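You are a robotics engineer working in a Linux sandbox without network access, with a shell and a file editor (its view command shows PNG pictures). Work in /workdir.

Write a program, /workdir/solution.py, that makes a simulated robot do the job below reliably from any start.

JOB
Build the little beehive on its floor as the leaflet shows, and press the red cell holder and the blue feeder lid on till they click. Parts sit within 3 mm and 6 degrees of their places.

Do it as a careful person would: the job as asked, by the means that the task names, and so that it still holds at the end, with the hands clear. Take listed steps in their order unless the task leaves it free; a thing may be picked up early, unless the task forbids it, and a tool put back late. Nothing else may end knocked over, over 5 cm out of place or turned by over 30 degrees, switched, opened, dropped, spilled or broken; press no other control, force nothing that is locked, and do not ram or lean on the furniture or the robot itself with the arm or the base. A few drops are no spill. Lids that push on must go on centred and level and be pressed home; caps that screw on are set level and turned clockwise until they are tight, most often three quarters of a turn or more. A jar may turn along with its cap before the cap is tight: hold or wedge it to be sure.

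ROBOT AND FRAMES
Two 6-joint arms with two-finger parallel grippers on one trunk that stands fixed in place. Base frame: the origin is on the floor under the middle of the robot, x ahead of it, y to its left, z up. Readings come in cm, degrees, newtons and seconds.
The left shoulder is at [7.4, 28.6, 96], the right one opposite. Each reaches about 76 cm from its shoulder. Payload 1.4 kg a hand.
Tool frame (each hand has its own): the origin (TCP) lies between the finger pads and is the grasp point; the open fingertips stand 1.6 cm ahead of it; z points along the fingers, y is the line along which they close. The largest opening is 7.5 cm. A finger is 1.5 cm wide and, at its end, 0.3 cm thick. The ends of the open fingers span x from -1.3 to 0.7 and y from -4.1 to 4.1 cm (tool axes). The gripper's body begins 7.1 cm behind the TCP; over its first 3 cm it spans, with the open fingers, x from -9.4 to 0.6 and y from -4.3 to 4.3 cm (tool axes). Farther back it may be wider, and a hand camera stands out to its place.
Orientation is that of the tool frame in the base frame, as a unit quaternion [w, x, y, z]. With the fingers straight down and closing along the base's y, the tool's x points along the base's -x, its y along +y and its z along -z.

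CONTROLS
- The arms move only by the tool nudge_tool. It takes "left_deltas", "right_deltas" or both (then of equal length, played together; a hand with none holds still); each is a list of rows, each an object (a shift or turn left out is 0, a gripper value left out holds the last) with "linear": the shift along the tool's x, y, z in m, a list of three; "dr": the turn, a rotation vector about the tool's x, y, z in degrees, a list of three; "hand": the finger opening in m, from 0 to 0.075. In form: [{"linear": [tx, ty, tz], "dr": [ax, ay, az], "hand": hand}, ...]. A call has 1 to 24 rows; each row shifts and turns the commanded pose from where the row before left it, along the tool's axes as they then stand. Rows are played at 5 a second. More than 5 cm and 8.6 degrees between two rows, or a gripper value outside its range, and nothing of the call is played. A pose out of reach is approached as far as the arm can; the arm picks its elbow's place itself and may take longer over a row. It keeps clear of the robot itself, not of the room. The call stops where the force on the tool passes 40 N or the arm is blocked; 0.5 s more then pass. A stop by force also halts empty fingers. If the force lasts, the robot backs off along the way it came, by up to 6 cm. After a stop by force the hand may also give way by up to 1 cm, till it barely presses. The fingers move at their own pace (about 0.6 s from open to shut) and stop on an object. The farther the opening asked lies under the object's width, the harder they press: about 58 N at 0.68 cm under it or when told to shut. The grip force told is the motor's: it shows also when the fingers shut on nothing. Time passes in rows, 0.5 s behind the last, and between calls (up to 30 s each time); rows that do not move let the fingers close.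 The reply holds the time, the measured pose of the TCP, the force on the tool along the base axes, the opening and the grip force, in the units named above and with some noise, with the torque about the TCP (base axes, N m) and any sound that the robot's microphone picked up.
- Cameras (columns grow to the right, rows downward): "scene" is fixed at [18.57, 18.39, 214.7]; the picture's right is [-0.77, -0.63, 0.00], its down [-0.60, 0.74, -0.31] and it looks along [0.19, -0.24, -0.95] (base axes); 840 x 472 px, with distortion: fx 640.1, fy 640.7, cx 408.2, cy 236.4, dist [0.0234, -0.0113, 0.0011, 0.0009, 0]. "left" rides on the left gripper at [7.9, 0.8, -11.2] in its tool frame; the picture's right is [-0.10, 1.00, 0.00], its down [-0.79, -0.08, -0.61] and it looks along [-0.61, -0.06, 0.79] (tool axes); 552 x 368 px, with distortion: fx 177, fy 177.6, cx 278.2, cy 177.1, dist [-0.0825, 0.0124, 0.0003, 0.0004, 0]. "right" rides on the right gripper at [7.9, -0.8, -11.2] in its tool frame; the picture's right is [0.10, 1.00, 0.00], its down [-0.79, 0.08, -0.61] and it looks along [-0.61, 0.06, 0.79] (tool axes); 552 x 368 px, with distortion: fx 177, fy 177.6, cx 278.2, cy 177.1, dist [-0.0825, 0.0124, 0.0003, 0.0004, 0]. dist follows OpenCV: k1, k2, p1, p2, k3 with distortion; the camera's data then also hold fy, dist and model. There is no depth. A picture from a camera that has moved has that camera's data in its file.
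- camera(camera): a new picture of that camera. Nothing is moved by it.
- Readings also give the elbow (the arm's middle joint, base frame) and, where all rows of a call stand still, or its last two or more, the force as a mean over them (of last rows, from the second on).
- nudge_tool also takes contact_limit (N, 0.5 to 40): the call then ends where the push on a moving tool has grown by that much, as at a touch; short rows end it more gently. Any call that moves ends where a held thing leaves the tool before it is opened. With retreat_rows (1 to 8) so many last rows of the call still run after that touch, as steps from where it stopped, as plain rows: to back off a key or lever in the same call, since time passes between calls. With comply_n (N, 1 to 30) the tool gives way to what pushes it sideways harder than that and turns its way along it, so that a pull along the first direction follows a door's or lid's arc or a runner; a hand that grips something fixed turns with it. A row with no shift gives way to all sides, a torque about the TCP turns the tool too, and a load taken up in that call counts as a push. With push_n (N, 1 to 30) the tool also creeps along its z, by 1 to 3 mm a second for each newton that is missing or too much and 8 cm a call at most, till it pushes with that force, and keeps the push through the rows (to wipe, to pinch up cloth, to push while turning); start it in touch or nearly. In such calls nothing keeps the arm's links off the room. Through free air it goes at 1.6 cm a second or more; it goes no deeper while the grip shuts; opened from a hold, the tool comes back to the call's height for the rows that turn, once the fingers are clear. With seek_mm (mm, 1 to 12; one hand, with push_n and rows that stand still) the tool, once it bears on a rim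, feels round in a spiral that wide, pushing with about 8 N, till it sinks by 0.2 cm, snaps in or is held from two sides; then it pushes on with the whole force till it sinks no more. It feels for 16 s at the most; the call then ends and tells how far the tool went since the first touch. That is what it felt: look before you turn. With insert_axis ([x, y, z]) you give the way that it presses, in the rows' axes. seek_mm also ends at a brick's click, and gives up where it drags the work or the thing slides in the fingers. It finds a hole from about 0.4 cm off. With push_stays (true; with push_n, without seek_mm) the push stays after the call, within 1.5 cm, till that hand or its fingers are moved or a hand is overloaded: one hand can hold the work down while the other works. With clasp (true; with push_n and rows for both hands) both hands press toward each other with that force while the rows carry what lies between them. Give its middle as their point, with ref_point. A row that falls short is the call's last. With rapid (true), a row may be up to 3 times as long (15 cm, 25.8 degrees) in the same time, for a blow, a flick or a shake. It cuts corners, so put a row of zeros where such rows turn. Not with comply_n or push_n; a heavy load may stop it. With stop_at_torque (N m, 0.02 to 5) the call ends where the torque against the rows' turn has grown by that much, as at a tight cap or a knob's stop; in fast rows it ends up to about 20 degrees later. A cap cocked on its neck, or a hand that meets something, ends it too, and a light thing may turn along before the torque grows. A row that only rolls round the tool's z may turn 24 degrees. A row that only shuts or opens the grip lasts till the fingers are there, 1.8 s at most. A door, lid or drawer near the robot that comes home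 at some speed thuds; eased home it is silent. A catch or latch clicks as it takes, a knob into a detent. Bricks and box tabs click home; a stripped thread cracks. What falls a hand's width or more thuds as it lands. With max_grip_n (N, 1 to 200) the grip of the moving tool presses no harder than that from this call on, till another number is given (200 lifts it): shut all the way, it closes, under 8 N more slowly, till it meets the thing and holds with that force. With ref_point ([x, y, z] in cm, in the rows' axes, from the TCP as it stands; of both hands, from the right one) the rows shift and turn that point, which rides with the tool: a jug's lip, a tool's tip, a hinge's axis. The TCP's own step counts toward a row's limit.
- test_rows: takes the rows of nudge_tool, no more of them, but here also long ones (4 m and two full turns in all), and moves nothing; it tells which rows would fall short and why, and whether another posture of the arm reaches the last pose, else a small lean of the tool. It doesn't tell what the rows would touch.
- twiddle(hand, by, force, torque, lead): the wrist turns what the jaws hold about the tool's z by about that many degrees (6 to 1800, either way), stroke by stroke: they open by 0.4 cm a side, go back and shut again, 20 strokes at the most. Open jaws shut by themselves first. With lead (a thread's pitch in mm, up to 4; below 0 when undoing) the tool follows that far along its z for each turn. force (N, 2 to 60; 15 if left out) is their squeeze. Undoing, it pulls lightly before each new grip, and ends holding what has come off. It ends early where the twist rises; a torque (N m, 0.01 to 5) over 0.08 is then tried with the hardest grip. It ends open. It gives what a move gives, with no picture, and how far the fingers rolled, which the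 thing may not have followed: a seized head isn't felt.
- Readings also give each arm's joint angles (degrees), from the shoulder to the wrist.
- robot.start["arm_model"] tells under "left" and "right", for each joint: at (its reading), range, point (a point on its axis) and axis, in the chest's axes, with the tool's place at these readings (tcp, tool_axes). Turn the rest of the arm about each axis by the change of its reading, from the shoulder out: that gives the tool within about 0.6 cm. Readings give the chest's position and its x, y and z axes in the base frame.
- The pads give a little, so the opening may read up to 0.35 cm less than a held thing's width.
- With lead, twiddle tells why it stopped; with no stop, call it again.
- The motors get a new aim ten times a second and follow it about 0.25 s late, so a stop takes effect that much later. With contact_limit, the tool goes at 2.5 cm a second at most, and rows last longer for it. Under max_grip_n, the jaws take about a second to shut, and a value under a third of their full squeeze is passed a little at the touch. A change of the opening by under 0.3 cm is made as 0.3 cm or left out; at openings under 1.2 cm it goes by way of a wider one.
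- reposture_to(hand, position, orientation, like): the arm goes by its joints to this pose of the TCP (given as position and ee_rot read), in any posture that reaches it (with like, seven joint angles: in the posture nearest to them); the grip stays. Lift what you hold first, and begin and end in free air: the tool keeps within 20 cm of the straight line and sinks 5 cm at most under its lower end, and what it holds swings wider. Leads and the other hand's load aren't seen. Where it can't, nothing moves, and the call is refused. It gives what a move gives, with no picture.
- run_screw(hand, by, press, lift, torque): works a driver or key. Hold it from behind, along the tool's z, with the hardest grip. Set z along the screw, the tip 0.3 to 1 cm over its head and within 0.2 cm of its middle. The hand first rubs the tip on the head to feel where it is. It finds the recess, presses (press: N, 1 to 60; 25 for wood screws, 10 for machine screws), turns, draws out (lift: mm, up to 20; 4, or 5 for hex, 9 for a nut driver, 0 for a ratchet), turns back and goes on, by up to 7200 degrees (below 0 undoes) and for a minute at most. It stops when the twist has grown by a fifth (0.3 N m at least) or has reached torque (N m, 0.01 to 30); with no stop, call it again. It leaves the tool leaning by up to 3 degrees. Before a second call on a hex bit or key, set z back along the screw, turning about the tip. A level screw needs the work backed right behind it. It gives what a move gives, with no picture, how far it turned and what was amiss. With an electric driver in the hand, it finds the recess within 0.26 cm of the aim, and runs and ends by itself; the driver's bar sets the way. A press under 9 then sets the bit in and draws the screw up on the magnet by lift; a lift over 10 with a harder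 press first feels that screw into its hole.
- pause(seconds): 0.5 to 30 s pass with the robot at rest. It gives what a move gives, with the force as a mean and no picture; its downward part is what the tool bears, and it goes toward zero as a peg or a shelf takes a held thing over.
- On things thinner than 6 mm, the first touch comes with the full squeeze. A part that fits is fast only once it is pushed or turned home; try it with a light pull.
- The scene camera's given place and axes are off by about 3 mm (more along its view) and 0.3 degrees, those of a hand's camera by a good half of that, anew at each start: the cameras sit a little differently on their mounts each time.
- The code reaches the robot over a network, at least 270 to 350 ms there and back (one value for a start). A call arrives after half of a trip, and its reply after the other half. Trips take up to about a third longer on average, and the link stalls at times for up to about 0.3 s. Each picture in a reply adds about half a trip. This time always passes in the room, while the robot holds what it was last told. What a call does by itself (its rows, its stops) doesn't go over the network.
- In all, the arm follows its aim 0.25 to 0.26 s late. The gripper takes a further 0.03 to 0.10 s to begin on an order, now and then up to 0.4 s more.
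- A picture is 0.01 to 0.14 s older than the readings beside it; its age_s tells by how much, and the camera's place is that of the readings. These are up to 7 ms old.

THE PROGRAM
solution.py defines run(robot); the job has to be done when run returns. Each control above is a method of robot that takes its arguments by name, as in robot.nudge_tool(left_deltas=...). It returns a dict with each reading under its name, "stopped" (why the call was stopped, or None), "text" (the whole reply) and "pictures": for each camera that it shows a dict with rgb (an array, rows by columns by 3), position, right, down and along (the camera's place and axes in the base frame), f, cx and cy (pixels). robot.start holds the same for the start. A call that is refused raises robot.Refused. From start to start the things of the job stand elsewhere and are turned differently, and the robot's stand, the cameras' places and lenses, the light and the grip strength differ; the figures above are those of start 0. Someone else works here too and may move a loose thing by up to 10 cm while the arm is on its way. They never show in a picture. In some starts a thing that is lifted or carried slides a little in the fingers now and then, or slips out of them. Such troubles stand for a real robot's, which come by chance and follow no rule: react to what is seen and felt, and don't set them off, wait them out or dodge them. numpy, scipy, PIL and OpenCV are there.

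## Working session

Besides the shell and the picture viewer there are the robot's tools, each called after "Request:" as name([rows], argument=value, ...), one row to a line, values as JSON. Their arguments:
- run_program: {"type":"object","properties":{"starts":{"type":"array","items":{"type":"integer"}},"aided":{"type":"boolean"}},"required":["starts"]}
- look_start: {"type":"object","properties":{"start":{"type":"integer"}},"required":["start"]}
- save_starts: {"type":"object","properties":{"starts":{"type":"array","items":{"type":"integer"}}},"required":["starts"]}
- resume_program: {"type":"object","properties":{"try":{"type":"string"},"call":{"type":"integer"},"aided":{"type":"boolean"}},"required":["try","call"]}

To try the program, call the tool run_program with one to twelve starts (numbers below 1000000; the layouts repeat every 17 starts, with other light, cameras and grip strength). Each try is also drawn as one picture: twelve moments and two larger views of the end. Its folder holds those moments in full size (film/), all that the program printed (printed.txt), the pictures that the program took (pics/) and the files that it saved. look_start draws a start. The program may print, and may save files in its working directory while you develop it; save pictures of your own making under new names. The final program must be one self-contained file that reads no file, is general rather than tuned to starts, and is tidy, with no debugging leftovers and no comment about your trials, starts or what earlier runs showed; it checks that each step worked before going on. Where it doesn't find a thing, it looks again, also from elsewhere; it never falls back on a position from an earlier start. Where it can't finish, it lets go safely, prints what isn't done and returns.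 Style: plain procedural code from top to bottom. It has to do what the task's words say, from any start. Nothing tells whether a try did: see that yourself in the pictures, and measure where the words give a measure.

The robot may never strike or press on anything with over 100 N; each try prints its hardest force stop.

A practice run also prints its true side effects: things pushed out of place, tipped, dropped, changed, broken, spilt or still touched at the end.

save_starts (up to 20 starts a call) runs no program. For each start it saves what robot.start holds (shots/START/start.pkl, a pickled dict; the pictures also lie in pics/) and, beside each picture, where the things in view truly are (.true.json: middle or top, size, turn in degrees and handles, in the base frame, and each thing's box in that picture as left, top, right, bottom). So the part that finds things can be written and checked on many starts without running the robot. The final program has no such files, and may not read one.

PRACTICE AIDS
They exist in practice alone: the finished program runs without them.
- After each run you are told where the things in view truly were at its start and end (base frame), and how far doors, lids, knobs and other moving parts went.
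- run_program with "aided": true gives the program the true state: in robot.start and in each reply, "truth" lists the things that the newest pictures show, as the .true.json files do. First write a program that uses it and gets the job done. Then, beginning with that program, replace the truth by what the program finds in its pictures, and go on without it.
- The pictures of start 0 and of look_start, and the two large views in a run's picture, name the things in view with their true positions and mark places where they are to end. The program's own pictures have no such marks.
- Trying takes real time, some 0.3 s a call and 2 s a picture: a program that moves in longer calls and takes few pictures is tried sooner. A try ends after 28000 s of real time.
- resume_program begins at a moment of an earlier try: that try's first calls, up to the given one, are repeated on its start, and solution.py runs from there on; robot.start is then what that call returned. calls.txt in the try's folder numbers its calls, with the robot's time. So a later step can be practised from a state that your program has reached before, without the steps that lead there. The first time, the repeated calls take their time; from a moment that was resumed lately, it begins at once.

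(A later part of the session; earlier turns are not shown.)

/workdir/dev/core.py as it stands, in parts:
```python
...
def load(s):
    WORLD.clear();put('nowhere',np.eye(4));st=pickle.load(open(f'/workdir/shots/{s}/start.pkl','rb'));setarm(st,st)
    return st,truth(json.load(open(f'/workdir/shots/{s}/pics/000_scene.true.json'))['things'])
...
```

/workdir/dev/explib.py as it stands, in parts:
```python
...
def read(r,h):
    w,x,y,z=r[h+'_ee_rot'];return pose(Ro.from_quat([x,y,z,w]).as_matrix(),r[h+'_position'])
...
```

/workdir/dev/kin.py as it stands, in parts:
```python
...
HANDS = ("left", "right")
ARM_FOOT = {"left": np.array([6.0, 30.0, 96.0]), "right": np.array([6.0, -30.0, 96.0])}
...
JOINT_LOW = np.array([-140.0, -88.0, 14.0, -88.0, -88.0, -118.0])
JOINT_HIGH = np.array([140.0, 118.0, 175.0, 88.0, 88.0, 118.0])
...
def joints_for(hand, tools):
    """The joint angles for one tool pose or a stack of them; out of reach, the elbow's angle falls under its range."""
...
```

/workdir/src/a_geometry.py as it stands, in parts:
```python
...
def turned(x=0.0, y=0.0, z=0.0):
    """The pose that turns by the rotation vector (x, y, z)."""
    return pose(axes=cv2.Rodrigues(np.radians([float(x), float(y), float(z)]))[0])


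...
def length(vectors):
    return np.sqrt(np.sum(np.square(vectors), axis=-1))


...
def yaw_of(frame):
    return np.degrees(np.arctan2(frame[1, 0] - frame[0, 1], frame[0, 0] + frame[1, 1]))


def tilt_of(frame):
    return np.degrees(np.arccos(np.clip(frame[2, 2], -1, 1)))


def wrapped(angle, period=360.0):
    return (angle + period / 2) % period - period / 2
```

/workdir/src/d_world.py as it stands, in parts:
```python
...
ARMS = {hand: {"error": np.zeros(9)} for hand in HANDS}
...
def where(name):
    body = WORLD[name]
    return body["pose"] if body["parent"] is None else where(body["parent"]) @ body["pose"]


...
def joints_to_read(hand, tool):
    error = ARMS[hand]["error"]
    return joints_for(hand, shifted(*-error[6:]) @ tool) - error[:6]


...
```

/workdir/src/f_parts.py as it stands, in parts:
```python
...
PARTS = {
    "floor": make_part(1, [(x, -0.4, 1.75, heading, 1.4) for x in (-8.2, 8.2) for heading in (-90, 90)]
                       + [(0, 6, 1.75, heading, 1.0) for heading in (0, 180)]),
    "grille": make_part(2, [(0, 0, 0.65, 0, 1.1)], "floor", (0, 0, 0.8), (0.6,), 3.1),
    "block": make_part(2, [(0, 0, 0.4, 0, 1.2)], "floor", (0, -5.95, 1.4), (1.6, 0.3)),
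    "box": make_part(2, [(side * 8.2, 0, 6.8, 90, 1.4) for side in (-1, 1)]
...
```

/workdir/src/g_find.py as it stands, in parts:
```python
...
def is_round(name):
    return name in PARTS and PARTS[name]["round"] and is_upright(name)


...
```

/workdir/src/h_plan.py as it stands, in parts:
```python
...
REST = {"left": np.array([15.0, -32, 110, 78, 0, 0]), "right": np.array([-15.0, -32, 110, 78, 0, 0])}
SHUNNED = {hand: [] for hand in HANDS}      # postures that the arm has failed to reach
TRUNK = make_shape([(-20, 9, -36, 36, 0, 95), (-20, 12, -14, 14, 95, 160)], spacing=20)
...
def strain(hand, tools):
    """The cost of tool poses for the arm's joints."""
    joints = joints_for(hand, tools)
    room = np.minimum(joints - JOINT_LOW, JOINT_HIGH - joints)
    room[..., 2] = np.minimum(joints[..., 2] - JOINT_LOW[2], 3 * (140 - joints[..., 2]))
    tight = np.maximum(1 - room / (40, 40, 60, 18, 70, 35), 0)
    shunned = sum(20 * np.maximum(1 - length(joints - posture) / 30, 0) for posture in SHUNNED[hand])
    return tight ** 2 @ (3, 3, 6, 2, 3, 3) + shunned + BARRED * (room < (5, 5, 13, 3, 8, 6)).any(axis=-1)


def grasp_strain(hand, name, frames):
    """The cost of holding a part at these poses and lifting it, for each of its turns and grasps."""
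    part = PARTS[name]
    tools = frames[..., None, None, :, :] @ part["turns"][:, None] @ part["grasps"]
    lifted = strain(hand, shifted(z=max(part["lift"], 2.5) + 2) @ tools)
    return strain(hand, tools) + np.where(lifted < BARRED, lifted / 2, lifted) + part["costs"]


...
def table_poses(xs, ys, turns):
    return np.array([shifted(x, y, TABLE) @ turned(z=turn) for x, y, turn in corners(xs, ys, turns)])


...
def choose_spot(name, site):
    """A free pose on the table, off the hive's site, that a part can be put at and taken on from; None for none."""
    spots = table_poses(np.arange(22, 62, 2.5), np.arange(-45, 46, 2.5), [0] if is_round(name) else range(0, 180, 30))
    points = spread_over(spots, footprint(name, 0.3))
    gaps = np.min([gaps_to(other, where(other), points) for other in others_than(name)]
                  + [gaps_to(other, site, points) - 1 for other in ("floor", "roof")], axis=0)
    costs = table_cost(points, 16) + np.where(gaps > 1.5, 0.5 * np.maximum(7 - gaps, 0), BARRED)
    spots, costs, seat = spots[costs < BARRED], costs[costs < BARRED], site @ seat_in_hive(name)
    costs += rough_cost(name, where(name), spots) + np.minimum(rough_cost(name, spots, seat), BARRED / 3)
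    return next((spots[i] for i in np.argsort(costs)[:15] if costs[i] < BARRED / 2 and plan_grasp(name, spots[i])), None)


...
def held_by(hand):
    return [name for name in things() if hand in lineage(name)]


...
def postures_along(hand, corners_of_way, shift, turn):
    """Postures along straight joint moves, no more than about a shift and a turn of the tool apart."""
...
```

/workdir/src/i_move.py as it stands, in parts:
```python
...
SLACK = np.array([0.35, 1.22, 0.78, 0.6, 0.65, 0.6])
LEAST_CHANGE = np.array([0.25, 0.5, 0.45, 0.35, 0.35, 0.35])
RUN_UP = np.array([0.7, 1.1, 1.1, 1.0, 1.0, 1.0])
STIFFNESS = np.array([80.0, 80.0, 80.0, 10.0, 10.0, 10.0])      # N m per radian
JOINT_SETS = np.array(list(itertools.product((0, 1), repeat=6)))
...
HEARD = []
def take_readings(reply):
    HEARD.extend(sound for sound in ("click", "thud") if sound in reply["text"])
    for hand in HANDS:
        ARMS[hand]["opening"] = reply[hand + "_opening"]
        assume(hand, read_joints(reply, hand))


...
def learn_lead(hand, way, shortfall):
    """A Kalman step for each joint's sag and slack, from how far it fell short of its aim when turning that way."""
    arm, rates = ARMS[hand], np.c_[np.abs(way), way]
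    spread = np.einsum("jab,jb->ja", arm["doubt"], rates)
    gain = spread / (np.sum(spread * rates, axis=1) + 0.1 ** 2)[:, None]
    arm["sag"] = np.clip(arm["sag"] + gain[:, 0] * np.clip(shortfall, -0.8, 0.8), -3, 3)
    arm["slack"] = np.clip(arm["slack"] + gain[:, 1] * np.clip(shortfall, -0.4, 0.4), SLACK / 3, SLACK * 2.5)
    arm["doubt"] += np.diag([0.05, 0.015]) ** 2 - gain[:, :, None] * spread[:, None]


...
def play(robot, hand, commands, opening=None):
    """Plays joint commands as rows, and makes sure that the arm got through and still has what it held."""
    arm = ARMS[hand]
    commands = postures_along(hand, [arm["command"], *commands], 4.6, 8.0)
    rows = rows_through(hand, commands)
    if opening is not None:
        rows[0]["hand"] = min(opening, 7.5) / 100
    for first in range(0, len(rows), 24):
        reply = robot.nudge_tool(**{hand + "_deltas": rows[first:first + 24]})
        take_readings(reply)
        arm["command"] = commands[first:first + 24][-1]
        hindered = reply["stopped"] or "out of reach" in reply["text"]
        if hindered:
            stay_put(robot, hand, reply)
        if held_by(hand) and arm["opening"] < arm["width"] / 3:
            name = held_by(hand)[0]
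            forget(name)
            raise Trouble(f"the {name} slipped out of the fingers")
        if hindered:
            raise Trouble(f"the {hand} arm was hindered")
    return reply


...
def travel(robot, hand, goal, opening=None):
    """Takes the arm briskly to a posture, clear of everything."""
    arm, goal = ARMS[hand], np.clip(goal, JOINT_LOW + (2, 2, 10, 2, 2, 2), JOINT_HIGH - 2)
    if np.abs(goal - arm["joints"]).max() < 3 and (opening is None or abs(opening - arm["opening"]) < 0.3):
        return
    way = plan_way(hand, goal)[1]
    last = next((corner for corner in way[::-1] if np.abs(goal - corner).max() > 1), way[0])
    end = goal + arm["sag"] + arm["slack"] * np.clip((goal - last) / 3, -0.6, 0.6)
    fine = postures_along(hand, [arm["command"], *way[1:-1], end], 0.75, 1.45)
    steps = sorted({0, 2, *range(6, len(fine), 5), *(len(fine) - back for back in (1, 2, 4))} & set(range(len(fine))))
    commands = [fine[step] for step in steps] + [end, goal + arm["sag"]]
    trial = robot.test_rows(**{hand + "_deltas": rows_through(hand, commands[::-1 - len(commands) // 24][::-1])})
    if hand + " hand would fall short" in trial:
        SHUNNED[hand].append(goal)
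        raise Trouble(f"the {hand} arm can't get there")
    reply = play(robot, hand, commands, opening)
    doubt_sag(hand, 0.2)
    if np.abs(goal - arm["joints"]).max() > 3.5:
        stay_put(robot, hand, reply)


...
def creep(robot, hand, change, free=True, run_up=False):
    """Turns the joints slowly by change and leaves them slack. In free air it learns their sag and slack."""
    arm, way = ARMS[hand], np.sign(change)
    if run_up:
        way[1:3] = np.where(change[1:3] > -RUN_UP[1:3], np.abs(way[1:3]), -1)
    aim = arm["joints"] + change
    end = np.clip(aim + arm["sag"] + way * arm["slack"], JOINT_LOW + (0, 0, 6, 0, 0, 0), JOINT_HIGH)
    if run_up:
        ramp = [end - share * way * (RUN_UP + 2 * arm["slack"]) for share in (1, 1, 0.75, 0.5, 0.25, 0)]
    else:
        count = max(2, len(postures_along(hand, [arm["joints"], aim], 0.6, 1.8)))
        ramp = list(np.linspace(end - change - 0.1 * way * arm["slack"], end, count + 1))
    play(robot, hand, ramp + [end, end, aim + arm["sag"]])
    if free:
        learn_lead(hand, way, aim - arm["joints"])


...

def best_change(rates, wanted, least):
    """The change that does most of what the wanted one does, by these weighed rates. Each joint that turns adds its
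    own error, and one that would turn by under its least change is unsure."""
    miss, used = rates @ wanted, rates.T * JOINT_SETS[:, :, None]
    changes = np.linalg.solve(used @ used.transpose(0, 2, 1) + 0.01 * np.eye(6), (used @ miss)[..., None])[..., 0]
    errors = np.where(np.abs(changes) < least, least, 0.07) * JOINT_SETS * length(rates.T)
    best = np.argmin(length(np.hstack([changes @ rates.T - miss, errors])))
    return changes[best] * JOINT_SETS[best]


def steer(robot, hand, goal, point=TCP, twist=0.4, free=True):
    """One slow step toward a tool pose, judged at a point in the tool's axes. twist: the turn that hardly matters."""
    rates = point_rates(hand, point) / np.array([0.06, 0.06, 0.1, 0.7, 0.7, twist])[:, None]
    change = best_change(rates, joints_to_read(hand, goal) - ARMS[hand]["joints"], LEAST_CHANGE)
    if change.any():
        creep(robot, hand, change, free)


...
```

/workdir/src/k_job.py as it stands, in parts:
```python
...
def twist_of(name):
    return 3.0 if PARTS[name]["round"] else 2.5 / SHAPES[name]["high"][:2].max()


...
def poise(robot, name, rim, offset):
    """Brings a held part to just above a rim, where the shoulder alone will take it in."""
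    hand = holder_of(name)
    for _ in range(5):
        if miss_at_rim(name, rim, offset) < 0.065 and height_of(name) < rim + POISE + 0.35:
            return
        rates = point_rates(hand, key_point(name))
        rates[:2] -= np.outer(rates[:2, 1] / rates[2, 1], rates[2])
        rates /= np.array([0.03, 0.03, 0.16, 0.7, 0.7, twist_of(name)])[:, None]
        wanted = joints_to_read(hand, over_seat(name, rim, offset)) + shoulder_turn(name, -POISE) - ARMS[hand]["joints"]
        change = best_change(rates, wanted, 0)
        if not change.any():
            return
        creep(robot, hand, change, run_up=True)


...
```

```bash
cd /workdir && grep -v creep runs/012_start13/trace.txt | grep -v "stops so far" | cut -c1-200 | tail -60 | head -45; echo; grep creep runs/012_start6/trace.txt | grep RU | cut -c1-220 | head -24
```

```text
[53 114s] look BOLD5 0.5s all 0.52 r:0.45,0.5 | floor n884 s0.25 c0.27 e0.25 d1.37,2.1
[53 114s] TROUBLE the floor isn't where it was expected
[54 117s] bear 0 [-0.1, -0.5, -0.1] [44.65 17.35 80.83]
[55 119s] bear 0 [0.9, 0.4, 0.2] [ 39.22 -12.93  82.  ]
[57 124s] travel left [ 15. -32. 110.  78.   0.   0.] err [-0.34 -0.48 -0.79 -0.02 -0.46  0.39]
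[59 130s] travel right [-15. -32. 110.  78.   0.   0.] err [-0.1  -0.3  -0.52 -0.52  0.3  -0.4 ]
[62 130s] look 1.4s all 0.71 l:0.55,1.2 r:0.74,0.6
[62 130s] find floor 3 0.33 [53.9  -9.84 74.  ] 98
[62 130s] find block 3 0.28 [40.52 41.69 74.  ] 107
[62 130s] site [34. -4. 74.] -14.999999999999996 []
[62 130s] plan floor ('right', '0.0 pitch 8 open 3.4')
[64 147s] travel right [ 26.  53.  67.  62.  -8. -67.] err [-0.06 -1.03  0.9  -0.21  0.44  0.46]
[65 147s] look 0.4s all 0.88 r:0.88,0.5 | floor n851 s0.85 c0.68 e0.85 d0.05,0.1
[68 153s] look 0.3s all 0.87 r:0.10,0.2 | floor n909 s0.83 c0.66 e0.83 d0.02,0.1
[70 157s] grip right 0 0.95 55.7
[72 160s] look 0.3s all 0.80 r:0.06,0.1 | floor n818 s0.80 c0.63 e0.80 d0.04,0.3
[72 160s] === pick floor None
[75 170s] travel right [44. 47. 77. 55.  7. 62.] err [-0.1  -0.16  0.   -0.99 -0.74 -0.2 ]
[76 170s] look 0.6s all 0.83 r:0.30,0.7 | floor n820 s0.82 c0.65 e0.82 d0.02,0.1
[81 182s] grip right 3.2 3.15 0.1
[84 187s] look 0.4s all 0.85 r:0.08,0.2 | floor n894 s0.85 c0.64 e0.85 d0.10,0.0
[84 187s] === set_down floor None
[84 187s] plan box ('right', '0.0 pitch 0 open 3.4')
[84 187s] plan box ('right', '0.0 pitch 0 open 3.4')
[86 194s] travel right [-17.  43.  72.  67.  -1.  77.] err [-0.24 -0.07 -0.53  1.05  0.79 -0.51]
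[87 194s] look 0.5s all 0.84 r:0.36,0.7 | box n731 s0.89 c0.62 e0.88 d0.04,0.0
[90 200s] look 0.3s all 0.83 r:0.12,0.2 | box n674 s0.85 c0.69 e0.85 d0.01,0.0
[92 205s] grip right 0 0.97 56.0
[94 208s] look 0.3s all 0.85 r:0.04,0.1 | box n575 s0.91 c0.74 e0.91 d0.07,0.3
[94 208s] === pick box None
[96 216s] travel right [31. 26. 95. 62. -0. 50.] err [ 0.1  -0.92  0.74 -0.31  0.56  0.75]
[99 223s] travel left [-27.  16. 104.  46.  46.  69.] err [ 0.25 -0.3   0.33  0.29 -0.89 -0.16]
[101 223s] look 1.3s all 0.85 l:0.57,1.2 r:0.21,0.7 | box n970 s0.89 c0.74 e0.88 d0.02,0.1 MISS [-0.35  0.08  3.63  0.76  1.09 -0.61] | floor n988 s0.89 c0.63 e0.88 d0.08,0.1
[106 232s] look 0.9s all 0.87 l:0.06,0.1 r:0.10,0.2 | box n1039 s0.87 c0.80 e0.86 d0.02,0.1 MISS [ 0.12  0.23  1.47  0.   -0.11  0.36] | floor n792 s0.86 c0.48 e0.86 d0.04,0.1
[107 237s] poised box miss 0.061 h 0.60
[109 237s] look 0.9s all 0.86 l:0.05,0.0 r:0.01,0.0 | box n1032 s0.87 c0.78 e0.87 d0.01,0.0 MISS [-0.25 -0.2   1.51 -0.67  0.5  -0.08] | floor n942 s0.81 c0.47 e0.81 d0.02,0.0
[112 241s] look 0.9s all 0.88 l:0.03,0.1 r:0.02,0.1 | box n1051 s0.88 c0.78 e0.87 d0.01,0.0 MISS [ 0.01  0.06  0.58  0.2  -0.38  0.16] | floor n706 s0.83 c0.45 e0.83 d0.03,0.2
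[112 241s] === pass_rim box None
[115 248s] grip right 3.2 3.17 0.0
[119 253s] look 0.9s all 0.89 l:0.05,0.1 r:0.07,0.1 | floor n856 s0.92 c0.40 e0.84 d0.02,0.2 | box n1243 s0.93 c0.80 e0.93 d0.06,0.2 MISS [ 0.01  0.01  0.02 -0.13 -0.04  0.  ]
[119 253s] === build_in box None
[119 253s] plan frame 1 ('right', '3.0 pitch 15 open 4.0')
[119 253s] plan frame 1 ('right', '3.0 pitch 15 open 4.0')
[121 260s] travel right [-24.  10. 116.  42.  -6. -15.] err [-0.14  0.75 -0.85  0.88 -0.5  -0.  ]
[122 260s] look 0.5s all 0.81 r:0.13,0.6 | stand n293 s0.86 c0.97 e0.82 d0.10,0.3 | frame 1 n129 s0.99 c0.95 e0.97 d0.08,0.1

[128 279s]    creep r RU ask [ 0.14  0.02 -0.16] got [ 0.14  0.02 -0.45] dq [ 0.    0.3   0.   -0.42  0.32 -0.36] err [-0.04  0.44 -0.07 -0.07 -0.11 -0.05]
[129 282s]    creep r RU ask [-0.   -0.    0.29] got [-0.01  0.    0.57] dq [ 0.   -0.51  0.15  0.    0.    0.  ] err [ 0.01 -0.41  0.04  0.1  -0.    0.  ]
[130 284s]    creep r RU ask [ 0.    0.01 -0.28] got [ 0.01 -0.01 -0.28] dq [ 0.    0.48 -0.14  0.    0.    0.  ] err [-0.02 -0.07  0.13 -0.12  0.    0.  ]
[171 359s]    creep r RU ask [ 0.14  0.1  -0.16] got [ 0.08  0.03 -0.2 ] dq [ 0.    0.27  0.   -0.48  0.    0.09] err [ 0.01  0.09 -0.03  0.22  0.1  -0.08]
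[172 362s]    creep r RU ask [0.06 0.08 0.04] got [0.15 0.08 0.05] dq [ 0.   -0.07  0.   -0.2  -0.11  0.  ] err [-0.01 -0.01 -0.03 -0.14  0.12 -0.1 ]
[173 364s]    creep r RU ask [-0.09 -0.   -0.02] got [-0.37 -0.18 -0.01] dq [ 0.   -0.08  0.17  0.   -0.14  0.11] err [-0.01 -0.39  0.54  0.16 -0.05 -0.02]
[174 367s]    creep r RU ask [ 0.26  0.17 -0.01] got [ 0.38  0.2  -0.  ] dq [ 0.    0.    0.   -0.73  0.    0.  ] err [-0.02  0.04 -0.08 -0.18  0.11 -0.  ]
[175 370s]    creep r RU ask [-0.11 -0.03  0.  ] got [-0.1   0.04  0.01] dq [ 0.    0.    0.    0.26 -0.12  0.  ] err [ 0.1  -0.02  0.01 -0.14  0.02 -0.  ]
[234 477s]    creep l RU ask [ 0.18 -0.15 -0.14] got [ 0.22 -0.19  0.04] dq [ 0.    0.13  0.   -0.65  0.    0.39] err [-0.02 -0.26  0.   -0.09  0.    0.2 ]
[235 479s]    creep l RU ask [-0.03  0.05 -0.18] got [-0.2   0.21 -0.25] dq [ 0.    0.18  0.13  0.   -0.11 -0.3 ] err [ 0.03 -0.23  0.63 -0.01  0.11 -0.  ]
[236 482s]    creep l RU ask [ 0.17 -0.16  0.07] got [ 0.4  -0.39  0.07] dq [ 0.    0.22 -0.61  0.    0.    0.  ] err [-0.01  0.69 -1.26  0.32  0.    0.  ]
[237 485s]    creep l RU ask [-0.22  0.21  0.01] got [-0.26  0.18  0.05] dq [ 0.   -0.46  0.85  0.    0.    0.  ] err [-0.07 -0.07  0.03 -0.01 -0.01  0.  ]
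[238 487s]    creep l RU ask [ 0.04  0.05 -0.01] got [ 0.05  0.02 -0.01] dq [ 0.    0.    0.    0.   -0.22  0.  ] err [-0.01  0.   -0.02 -0.03  0.02 -0.  ]
[241 492s]    creep l RU ask [-0.11  0.07 -0.02] got [ 0.04  0.05 -0.15] dq [ 0.   -0.19  0.41  0.    0.   -0.47] err [ 0.13  0.38 -0.38  0.04 -0.01 -0.22]
[242 495s]    creep l RU ask [-0.14  0.03  0.13] got [-0.19  0.12  0.11] dq [ 0.   -0.32  0.33  0.    0.32  0.37] err [ 0.04 -0.01  0.09  0.14  0.    0.04]
[243 497s]    creep l RU ask [ 0.02 -0.05 -0.04] got [-0.12  0.01 -0.22] dq [ 0.   -0.99  1.71 -1.6   0.09  0.  ] err [-0.06 -0.14  0.68 -0.3  -0.   -0.1 ]
[244 500s]    creep l RU ask [ 0.13 -0.07  0.17] got [ 0.04 -0.01 -0.01] dq [ 0.   -0.09 -0.32  0.   -0.15  0.  ] err [ 0.02  0.2   0.15  0.06  0.13 -0.  ]
[245 503s]    creep l RU ask [ 0.1  -0.06  0.19] got [ 0.15 -0.12  0.18] dq [ 0.   -0.15 -0.22  0.   -0.09  0.  ] err [-0.04  0.24 -0.41  0.17 -0.09 -0.01]
[248 507s]    creep l RU ask [-0.06  0.06 -0.03] got [-0.16  0.09  0.23] dq [ 0.   -0.08  0.22  0.    0.    0.  ] err [-0.07 -0.3  -0.04  0.33 -0.01  0.01]
[249 510s]    creep l RU ask [ 0.11 -0.03 -0.23] got [ 0.05 -0.06  0.06] dq [ 0.    0.48 -0.33  0.   -0.23 -0.17] err [-0.02 -0.36 -0.05  0.2   0.14 -0.13]
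[250 512s]    creep l RU ask [ 0.06  0.03 -0.29] got [-0.1   0.16 -0.32] dq [ 0.    0.49 -0.2   0.   -0.2   0.11] err [-0.01 -0.02  0.2   0.33  0.   -0.2 ]
[251 515s]    creep l RU ask [ 0.17 -0.14  0.05] got [ 0.24 -0.01  0.05] dq [ 0.    0.25 -0.6   0.    0.    0.22] err [ 0.21  0.08 -0.11  0.17  0.1   0.37]
[252 518s]    creep l RU ask [-0.05 -0.12  0.  ] got [-0.17  0.04 -0.08] dq [ 0.    0.09 -0.11  0.    0.37 -0.18] err [-0.    0.06  0.14  0.3  -0.08  0.18]
[255 522s]    creep l RU ask [ 0.22 -0.06  0.07] got [ 0.07 -0.01 -0.16] dq [ 0.   -0.18  0.   -0.44 -0.4   0.  ] err [-0.05  0.44 -0.12  0.35  0.12 -0.  ]
```

```bash
cd /workdir && python - <<'EOF'
import re
def sub(f,a,b,n=1):
    s=open(f).read(); assert s.count(a)>=1,(f,a); open(f,'w').write(s.replace(a,b) if n==0 else s.replace(a,b,n))
# planning
sub('src/h_plan.py',"""    room[..., 2] = np.minimum(joints""","""    room[..., 0] = np.minimum(room[..., 0], MOST_INWARD + joints[..., 0] * np.sign(ARM_FOOT[hand][1]))
    room[..., 2] = np.minimum(joints""")
sub('src/h_plan.py',"SHUNNED = {","MOST_INWARD = 72.0      # the swing at which an arm meets the trunk\nSHUNNED = {")
sub('src/h_plan.py',"""    spots = table_poses(np.arange(22, 62, 2.5), np.arange(-45, 46, 2.5), [0] if is_round(name) else range(0, 180, 30))
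""","""    turns = np.arange(0, 360 / len(PARTS[name]["turns"]), 30)
    spots = table_poses(np.arange(22, 62, 2.5), np.arange(-45, 46, 2.5), turns)
""")
# moving
sub('src/i_move.py','''    HEARD.extend(sound for sound in ("click", "thud") if sound in reply["text"])''','''    HEARD.extend(sound for sound in ("click", "snap") if sound in reply["text"])''')
sub('src/i_move.py',"""STIFFNESS =""","""RUN_UP_WAY = np.array([1, 1, 1, -1, 1, 1])
RUN_UP_ERROR = np.array([0.12, 0.23, 0.35, 0.22, 0.15, 0.18])
STIFFNESS =""")
sub('src/i_move.py',"+ 0.1 ** 2)[:, None]","+ RUN_UP_ERROR ** 2)[:, None]")
sub('src/i_move.py',"""    commands = postures_along(hand, [arm["command"], *commands], 4.6, 8.0)""","""    commands = np.clip(commands, JOINT_LOW + (0, 0, 6, 0, 0, 0), JOINT_HIGH)
    commands = postures_along(hand, [arm["command"], *commands], 4.6, 8.0)""")
sub('src/i_move.py',"""    steps = sorted({0, 2, *range(6, len(fine), 5), *(len(fine) - back for back in (1, 2, 4))} & set(range(len(fine))))
    commands = [fine[step] for step in steps] + [end, goal + arm["sag"]]
""","""    steps = {0, 2, *range(5, len(fine), 3 if held_by(hand) else 5), *(len(fine) - back for back in (1, 2, 4))}
    commands = [posture for step, posture in enumerate(fine) if step in steps] + [end, goal + arm["sag"]]
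""")
sub('src/i_move.py',"""        way[1:3] = np.where(change[1:3] > -RUN_UP[1:3], np.abs(way[1:3]), -1)
    aim = arm["joints"] + change
    end = np.clip(aim + arm["sag"] + way * arm["slack"], JOINT_LOW + (0, 0, 6, 0, 0, 0), JOINT_HIGH)
""","""        way = np.where(np.abs(change) < RUN_UP, np.abs(way) * RUN_UP_WAY, way)
    aim = arm["joints"] + change
    end = aim + arm["sag"] + way * arm["slack"]
""")
sub('src/i_move.py','''def best_change(rates, wanted, least):
    """The change that does most of what the wanted one does, by these weighed rates. Each joint that turns adds its
    own error, and one that would turn by under its least change is unsure."""
    miss, used = rates @ wanted, rates.T * JOINT_SETS[:, :, None]
    changes = np.linalg.solve(used @ used.transpose(0, 2, 1) + 0.01 * np.eye(6), (used @ miss)[..., None])[..., 0]
    errors = np.where(np.abs(changes) < least, least, 0.07) * JOINT_SETS * length(rates.T)
    best = np.argmin(length(np.hstack([changes @ rates.T - miss, errors])))
    return changes[best] * JOINT_SETS[best]
''','''def best_change(hand, rates, wanted, run_up=False):
    """The change that does most of what the wanted one does, by these weighed rates. Each joint that turns adds its
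    own error, and one that would turn by under its least change without a run-up is unsure."""
    joints, miss, used = ARMS[hand]["joints"], rates @ wanted, rates.T * JOINT_SETS[:, :, None]
    changes = np.linalg.solve(used @ used.transpose(0, 2, 1) + 0.01 * np.eye(6), (used @ miss)[..., None])[..., 0]
    changes = (np.clip(joints + changes, JOINT_LOW + SLACK + 0.5, JOINT_HIGH - SLACK - 0.5) - joints) * JOINT_SETS
    errors = RUN_UP_ERROR * 0.6 if run_up else np.where(np.abs(changes) < LEAST_CHANGE, LEAST_CHANGE, 0.07)
    costs = length(np.hstack([changes @ rates.T - miss, errors * JOINT_SETS * length(rates.T)]))
    return changes[run_up + np.argmin(costs[int(run_up):])]
''')
sub('src/i_move.py','best_change(rates, joints_to_read(hand, goal) - ARMS[hand]["joints"], LEAST_CHANGE)','best_change(hand, rates, joints_to_read(hand, goal) - ARMS[hand]["joints"])')
sub('src/k_job.py','''        rates /= np.array([0.03, 0.03, 0.16, 0.7, 0.7, twist_of(name)])[:, None]''','''        rates /= np.array([0.03, 0.03, 0.16, *[0.5 + 0.4 * twist_of(name)] * 2, twist_of(name)])[:, None]''')
sub('src/k_job.py','''        change = best_change(rates, wanted, 0)
        if not change.any():
            return
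        creep(robot, hand, change, run_up=True)''','''        creep(robot, hand, best_change(hand, rates, wanted, run_up=True), run_up=True)''')
EOF
export OMP_NUM_THREADS=1 OPENBLAS_NUM_THREADS=1; cd dev; (python tp.py 0 1 2 3 4 5 6 7 8 > /tmp/a.txt &  python tp.py 9 10 11 12 13 14 15 16 > /tmp/b.txt; wait); cat /tmp/a.txt /tmp/b.txt
```

```text
0 site 42,-12,-75 4s grille->40,30 block->52,-30 dish->50,38 holder->42,-28 floor r0 gr:l2/30 bl:r1/7 bo:r1/30 fr:r3/15 fr:r1/15 fr:r1/15 fr:r0/15 du:r2/15 cr:r1/22 ho:r0/8 di:l2/30 cu:r0/8 li:l3/30 ro:l2/45 5s
1 site 42,-6,-90 3s grille->54,38 dish->57,2 holder->52,-38 floor r2 gr:l1/22 bl:l1/15 bo:r1/30 fr:r4/22 fr:r1/22 fr:r1/15 fr:r0/15 du:r2/15 cr:l3/30 ho:r0/8 di:l2/30 cu:r2/8 li:l1/22 ro:l2/45 4s
2 site 38,-4,-30 5s grille->50,12 block->50,-20 dish->44,35 cup->27,-40 holder->57,-20 floor r1 gr:l1/15 bl:r5/22 bo:r0/15 fr:r4/15 fr:r1/15 fr:r1/15 fr:r0/15 du:r3/15 cr:l1/22 ho:r1/15 di:l1/15 cu:r3/7 li:l2/0 ro:l5/52 6s
3 site 32,-4,-90 5s grille->57,42 block->44,10 dish->60,10 holder->42,-20 floor r0 gr:l1/30 bl:l2/22 bo:r0/8 fr:r4/8 fr:r1/0 fr:r1/0 fr:r0/0 du:r2/0 cr:l2/8 ho:r0/8 di:l2/30 cu:l1/22 li:l1/0 ro:l1/30 6s
4 site 44,-12,-75 5s grille->52,32 dish->30,25 holder->47,-28 floor r1 gr:l1/38 bl:r0/7 bo:r0/8 fr:r3/15 fr:r1/15 fr:r1/15 fr:r0/15 du:r3/15 cr:r1/15 ho:r0/8 di:r3/38 cu:r1/22 li:l3/30 ro:l2/45 5s
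5 site 34,-6,-90 4s grille->60,38 block->42,12 dish->27,35 holder->40,30 floor r0 gr:l2/22 bl:l2/15 bo:r0/0 fr:r4/8 fr:r1/0 fr:r1/0 fr:r0/0 du:r3/0 cr:r4/22 ho:l2/22 di:l1/15 cu:r1/38 li:l1/15 ro:l1/30 5s
6 site 36,-4,105 5s grille->50,-25 block->44,20 dish->30,32 floor r0 gr:r1/15 bl:l0/15 bo:r1/30 fr:r3/8 fr:r1/8 fr:r1/8 fr:r1/15 du:r3/15 cr:l2/8 ho:r1/0 di:l2/22 cu:r0/15 li:l2/23 ro:l1/30 5s
7 site 42,-10,-60 3s grille->30,-42 block->37,-45 cup->32,-32 holder->34,-28 floor r0 gr:r0/15 bl:r0/7 bo:r1/30 fr:r3/15 fr:r0/15 fr:r1/15 fr:r0/15 du:r2/15 cr:r1/15 ho:r1/8 di:r2/8 cu:r3/8 li:l3/22 ro:l3/45 4s
8 site 44,-4,-90 4s grille->57,-22 block->57,-40 dish->54,35 holder->47,-40 floor r3 gr:r2/22 bl:r0/22 bo:r2/45 fr:r4/30 fr:r1/22 fr:r1/22 fr:r0/22 du:r3/15 cr:l2/30 ho:r0/15 di:l1/22 cu:r0/22 li:l1/22 ro:X 5s
9 site 44,-6,-75 4s grille->57,42 floor r0 gr:l1/30 bl:X bo:r0/8 fr:r4/22 fr:r1/15 fr:r1/15 fr:r0/15 du:r3/15 cr:X ho:X di:r2/15 cu:r0/15 li:l1/22 ro:l2/38 4s
10 site 36,-4,-90 4s grille->42,32 block->52,-18 dish->57,40 floor l1 gr:l1/15 bl:X bo:r0/22 fr:r5/15 fr:r1/8 fr:r1/8 fr:r0/8 du:r2/8 cr:l2/15 ho:r0/8 di:l1/22 cu:r2/15 li:l2/0 ro:l2/30 5s
11 site 50,-14,-45 3s grille->57,25 block->37,-45 holder->60,-32 floor r1 gr:l2/45 bl:r1/15 bo:r2/45 fr:r3/22 fr:r1/22 fr:r1/22 fr:r0/30 du:r3/30 cr:r1/30 ho:r1/22 di:r1/15 cu:r3/38 li:l5/38 ro:X 4s
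12 site 42,-6,-90 3s grille->52,32 block->37,30 dish->34,38 cup->50,-40 holder->34,-40 floor r1 gr:l1/22 bl:l1/8 bo:r1/30 fr:r4/22 fr:r1/22 fr:r1/15 fr:r0/15 du:r2/15 cr:r3/38 ho:r0/8 di:l2/22 cu:r0/22 li:l1/22 ro:l1/38 3s
13 site 40,-8,-45 7s grille->44,18 floor r0 gr:l1/22 bl:r1/22 bo:r0/0 fr:r3/8 fr:r1/8 fr:r1/8 fr:r0/15 du:r3/8 cr:r3/22 ho:r1/22 di:r2/15 cu:r0/15 li:l2/23 ro:l2/38 8s
14 site 32,-4,-90 5s grille->44,35 block->42,-22 dish->60,45 holder->42,-40 floor r0 gr:l1/22 bl:r2/7 bo:r0/0 fr:r5/8 fr:r1/0 fr:r1/0 fr:r0/0 du:r3/0 cr:l3/0 ho:r0/8 di:l1/30 cu:l1/38 li:l1/0 ro:l1/30 6s
15 site 46,-4,-90 4s grille->57,32 block->37,12 holder->40,38 floor r2 gr:l1/30 bl:l1/22 bo:r1/38 fr:r4/30 fr:r1/30 fr:r1/22 fr:r0/22 du:r3/22 cr:l2/38 ho:l3/30 di:r3/23 cu:r2/38 li:l1/22 ro:X 5s
16 site 38,-6,90 3s grille->57,35 block->52,-20 dish->34,32 holder->32,-22 floor r1 gr:l1/22 bl:r1/7 bo:r2/38 fr:r3/8 fr:r0/8 fr:r1/15 fr:r0/15 du:r3/15 cr:l2/15 ho:r4/8 di:l3/30 cu:r5/30 li:l3/30 ro:l1/38 4s
```

```bash
cd /workdir && sed -i 's/0.16, \*\[0.5 + 0.4 \* twist_of(name)\] \* 2, twist_of/0.16, 1.0, 1.0, twist_of/' src/k_job.py && cd dev && cat > t.py <<'EOF'
from core import *
import tp
for s in range(17):
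    st,T=load(s);r=T['roof'];p=r[:3,3]
    d=p[:2]-ARM_FOOT['left'][:2];b=np.degrees(np.arctan2(d[1],d[0]))
    c=[grasp_strain(h,'roof',r).min() for h in HANDS]
    print(s,p,f'yaw {yaw_of(r):.0f} dist {length(d):.1f} rel {wrapped(yaw_of(r)-b,180):.0f}',np.round(c,1),'| box',T['box'][:2,3],f"{yaw_of(T['box']):.0f}",'| crown',T['crown'][:2,3],f"{yaw_of(T['crown']):.0f}",'floor',T['floor'][:2,3])
EOF
python t.py; ls ../shots/8/pics ../shots/11/pics; python - <<'EOF'
import cv2,numpy as np
ims=[cv2.imread(f'/workdir/shots/{s}/pics/000_scene.png') for s in (8,11,15,9)]
cv2.imwrite('/workdir/v/s.png',np.vstack([np.hstack(ims[:2]),np.hstack(ims[2:])]))
EOF
```

```text
0 [61.8 12.2 74. ] yaw -170 dist 58.6 rel 28 [0.7 5.1] | box [ 64.3 -39. ] 119 | crown [40.6 11.2] -85 floor [ 59.4 -14.1]
1 [60.  19.7 74. ] yaw -72 dist 55.0 rel -61 [  2.  267.6] | box [ 62.2 -31.7] -79 | crown [41. 17.] -90 floor [61.89 -8.93]
2 [60.4 27.7 74. ] yaw 107 dist 54.4 rel -71 [  3.9 291.1] | box [ 58.4 -31.6] -167 | crown [36.5 19.5] -85 floor [58.4  -7.72]
3 [50.4 25.4 74. ] yaw -1 dist 44.6 rel 5 [  0.1 232.8] | box [ 50.5 -31.7] 74 | crown [31.6 17.7] -92 floor [50.48 -6.86]
4 [57.8 16.3 74. ] yaw -174 dist 53.6 rel 21 [  0.4 213.2] | box [ 56.1 -34.6] 32 | crown [35.5 11.5] -80 floor [ 61.09 -13.07]
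5 [53.2 18.3 74. ] yaw -81 dist 48.6 rel -67 [  0.5 221.2] | box [ 50.2 -27.8] 9 | crown [30.5 19.5] -85 floor [48.09 -5.37]
6 [59.4 25.3 74. ] yaw 13 dist 53.6 rel 18 [  0.3 233.5] | box [ 62.  -28.8] -88 | crown [33.5 18.5] 92 floor [52.01 -2.66]
7 [56.5 11.3 74. ] yaw 93 dist 53.9 rel -67 [  2.4 216.5] | box [ 62.3 -36.1] 94 | crown [33.8 11.4] -87 floor [ 53.53 -14.28]
8 [67.3 24.  74. ] yaw -96 dist 61.6 rel 90 [264.7 263.2] | box [ 69.7 -29. ] -97 | crown [47.5 19.1] -84 floor [68.52 -6.29]
9 [54.9 20.6 74. ] yaw -89 dist 49.8 rel -78 [  1.2 221.5] | box [ 56.3 -27.5] 2 | crown [36.  15.3] 6 floor [49.78 -5.64]
10 [56.1 22.4 74. ] yaw -87 dist 50.7 rel -78 [  1.9 228.8] | box [ 56.5 -30.1] -92 | crown [36.5 17.1] -94 floor [53.41 -2.56]
11 [63.   7.5 74. ] yaw -96 dist 61.3 rel -74 [237.1 220.6] | box [ 70.9 -40.9] -90 | crown [44.5  8.6] -85 floor [ 64.3 -16.2]
12 [60.8 13.5 74. ] yaw -12 dist 57.2 rel 5 [  0.5 225.8] | box [ 61.2 -31.4] -89 | crown [40.7 16.1] -89 floor [59.  -7.5]
13 [59.8 23.4 74. ] yaw -176 dist 54.2 rel 11 [  0.4 235.9] | box [ 53.9 -38.1] 90 | crown [30.2 17.4] -101 floor [ 45.11 -11.76]
14 [51.6 22.2 74. ] yaw -131 dist 46.3 rel 59 [0.2 2.6] | box [ 52.4 -31.1] 28 | crown [30.9 20.3] -92 floor [ 53.1 -10.8]
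15 [66.7 15.2 74. ] yaw -102 dist 62.5 rel -88 [270.2 234.4] | box [ 62.3 -33.4] -87 | crown [46.2 16.8] -86 floor [ 62.75 -13.9 ]
16 [60.4 10.8 74. ] yaw 180 dist 57.7 rel 19 [0.6 5.3] | box [ 64.8 -30.6] -83 | crown [40.5 17.8] 83 floor [62.11 -7.43]
../shots/11/pics:
000_left.json
000_left.png
000_left.true.json
000_right.json
000_right.png
000_right.true.json
000_scene.json
000_scene.png
000_scene.true.json

../shots/8/pics:
000_left.json
000_left.png
000_left.true.json
000_right.json
000_right.png
000_right.true.json
000_scene.json
000_scene.png
000_scene.true.json
```

View /workdir/v/s.png

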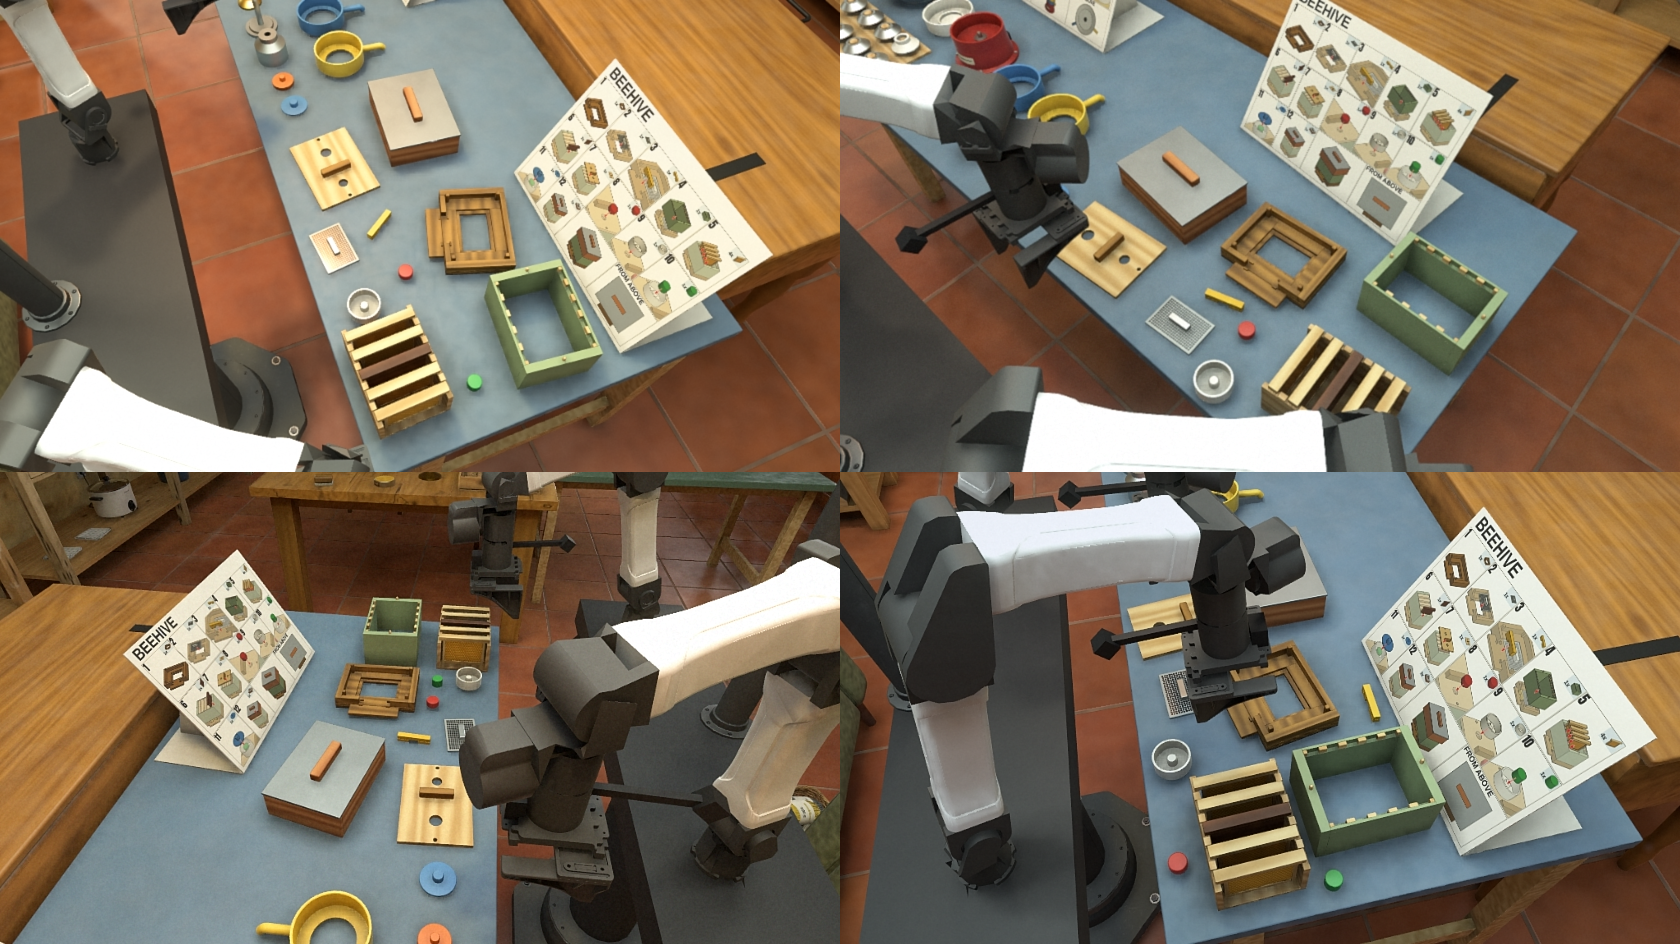

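```bash
cd /workdir/dev && export OMP_NUM_THREADS=1 OPENBLAS_NUM_THREADS=1 && cat > t.py <<'EOF'
from core import *
for s in (8,11,15,2):
    st,T=load(s);r=T['roof']
    for sk in (-50,-40,-30,-20,-10,0,10,20,30,40,50):
        c=grasp_strain('left','roof',r@turned(z=sk));t,i=np.unravel_index(c.argmin(),c.shape)
        tool=r@turned(z=sk)@PARTS['roof']['turns'][t]@PARTS['roof']['grasps'][i]
        if c.min()<100: print(s,sk,f'{c.min():.1f} pitch {180-tilt_of(tool):.0f}',joints_for('left',tool))
EOF
python t.py
```

```text
8 -50 1.6 pitch 52 [-13.66  58.63  65.25  14.84 -35.9  -33.74]
8 -40 2.6 pitch 60 [-16.61  62.3   61.75  15.59 -48.99 -41.6 ]
8 40 2.8 pitch 60 [ 5.53 62.92 60.34 17.19 49.58 42.68]
8 50 1.6 pitch 52 [ 2.6  59.05 64.33 15.86 36.52 34.62]
11 -50 4.0 pitch 60 [-33.28  66.77  51.63  27.81 -53.02 -50.05]
11 20 3.6 pitch 60 [-9.91 65.62 54.14 25.17 52.34 48.43]
11 30 1.9 pitch 60 [-11.15  58.27  70.73   6.08  45.08  35.37]
11 40 1.2 pitch 52 [-14.24  55.62  71.74   8.45  31.9   28.53]
11 50 0.9 pitch 52 [-16.08  52.53  78.73   0.25  23.31  19.31]
15 -50 1.9 pitch 60 [-23.44  59.59  68.64   4.58 -42.62 -32.1 ]
15 -40 3.7 pitch 60 [-24.79  66.66  52.66  22.3  -50.37 -44.2 ]
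15 40 2.8 pitch 60 [-3.02 63.74 59.17 15.34 47.92 39.74]
15 50 1.7 pitch 60 [-4.53 57.95 72.47  0.08 39.66 28.59]
2 -50 1.6 pitch 45 [-11.97  54.89  65.83  39.53 -41.3  -61.46]
2 -40 3.5 pitch 30 [-16.19  66.11  49.43  60.55 -29.77  97.85]
2 0 3.9 pitch 30 [ 11.38  67.42  46.81  62.53  29.84 -96.48]
2 10 1.7 pitch 45 [ 7.2  55.68 64.23 41.38 41.71 63.02]
2 20 0.9 pitch 38 [ 4.22 52.76 67.6  37.08 30.78 50.93]
2 30 0.6 pitch 38 [ 3.28 48.98 75.33 27.76 26.1  39.68]
2 40 0.5 pitch 38 [ 2.12 46.28 80.94 20.67 20.5  29.16]
2 50 0.4 pitch 30 [-0.32 49.81 71.94 30.2  11.12 19.89]
```

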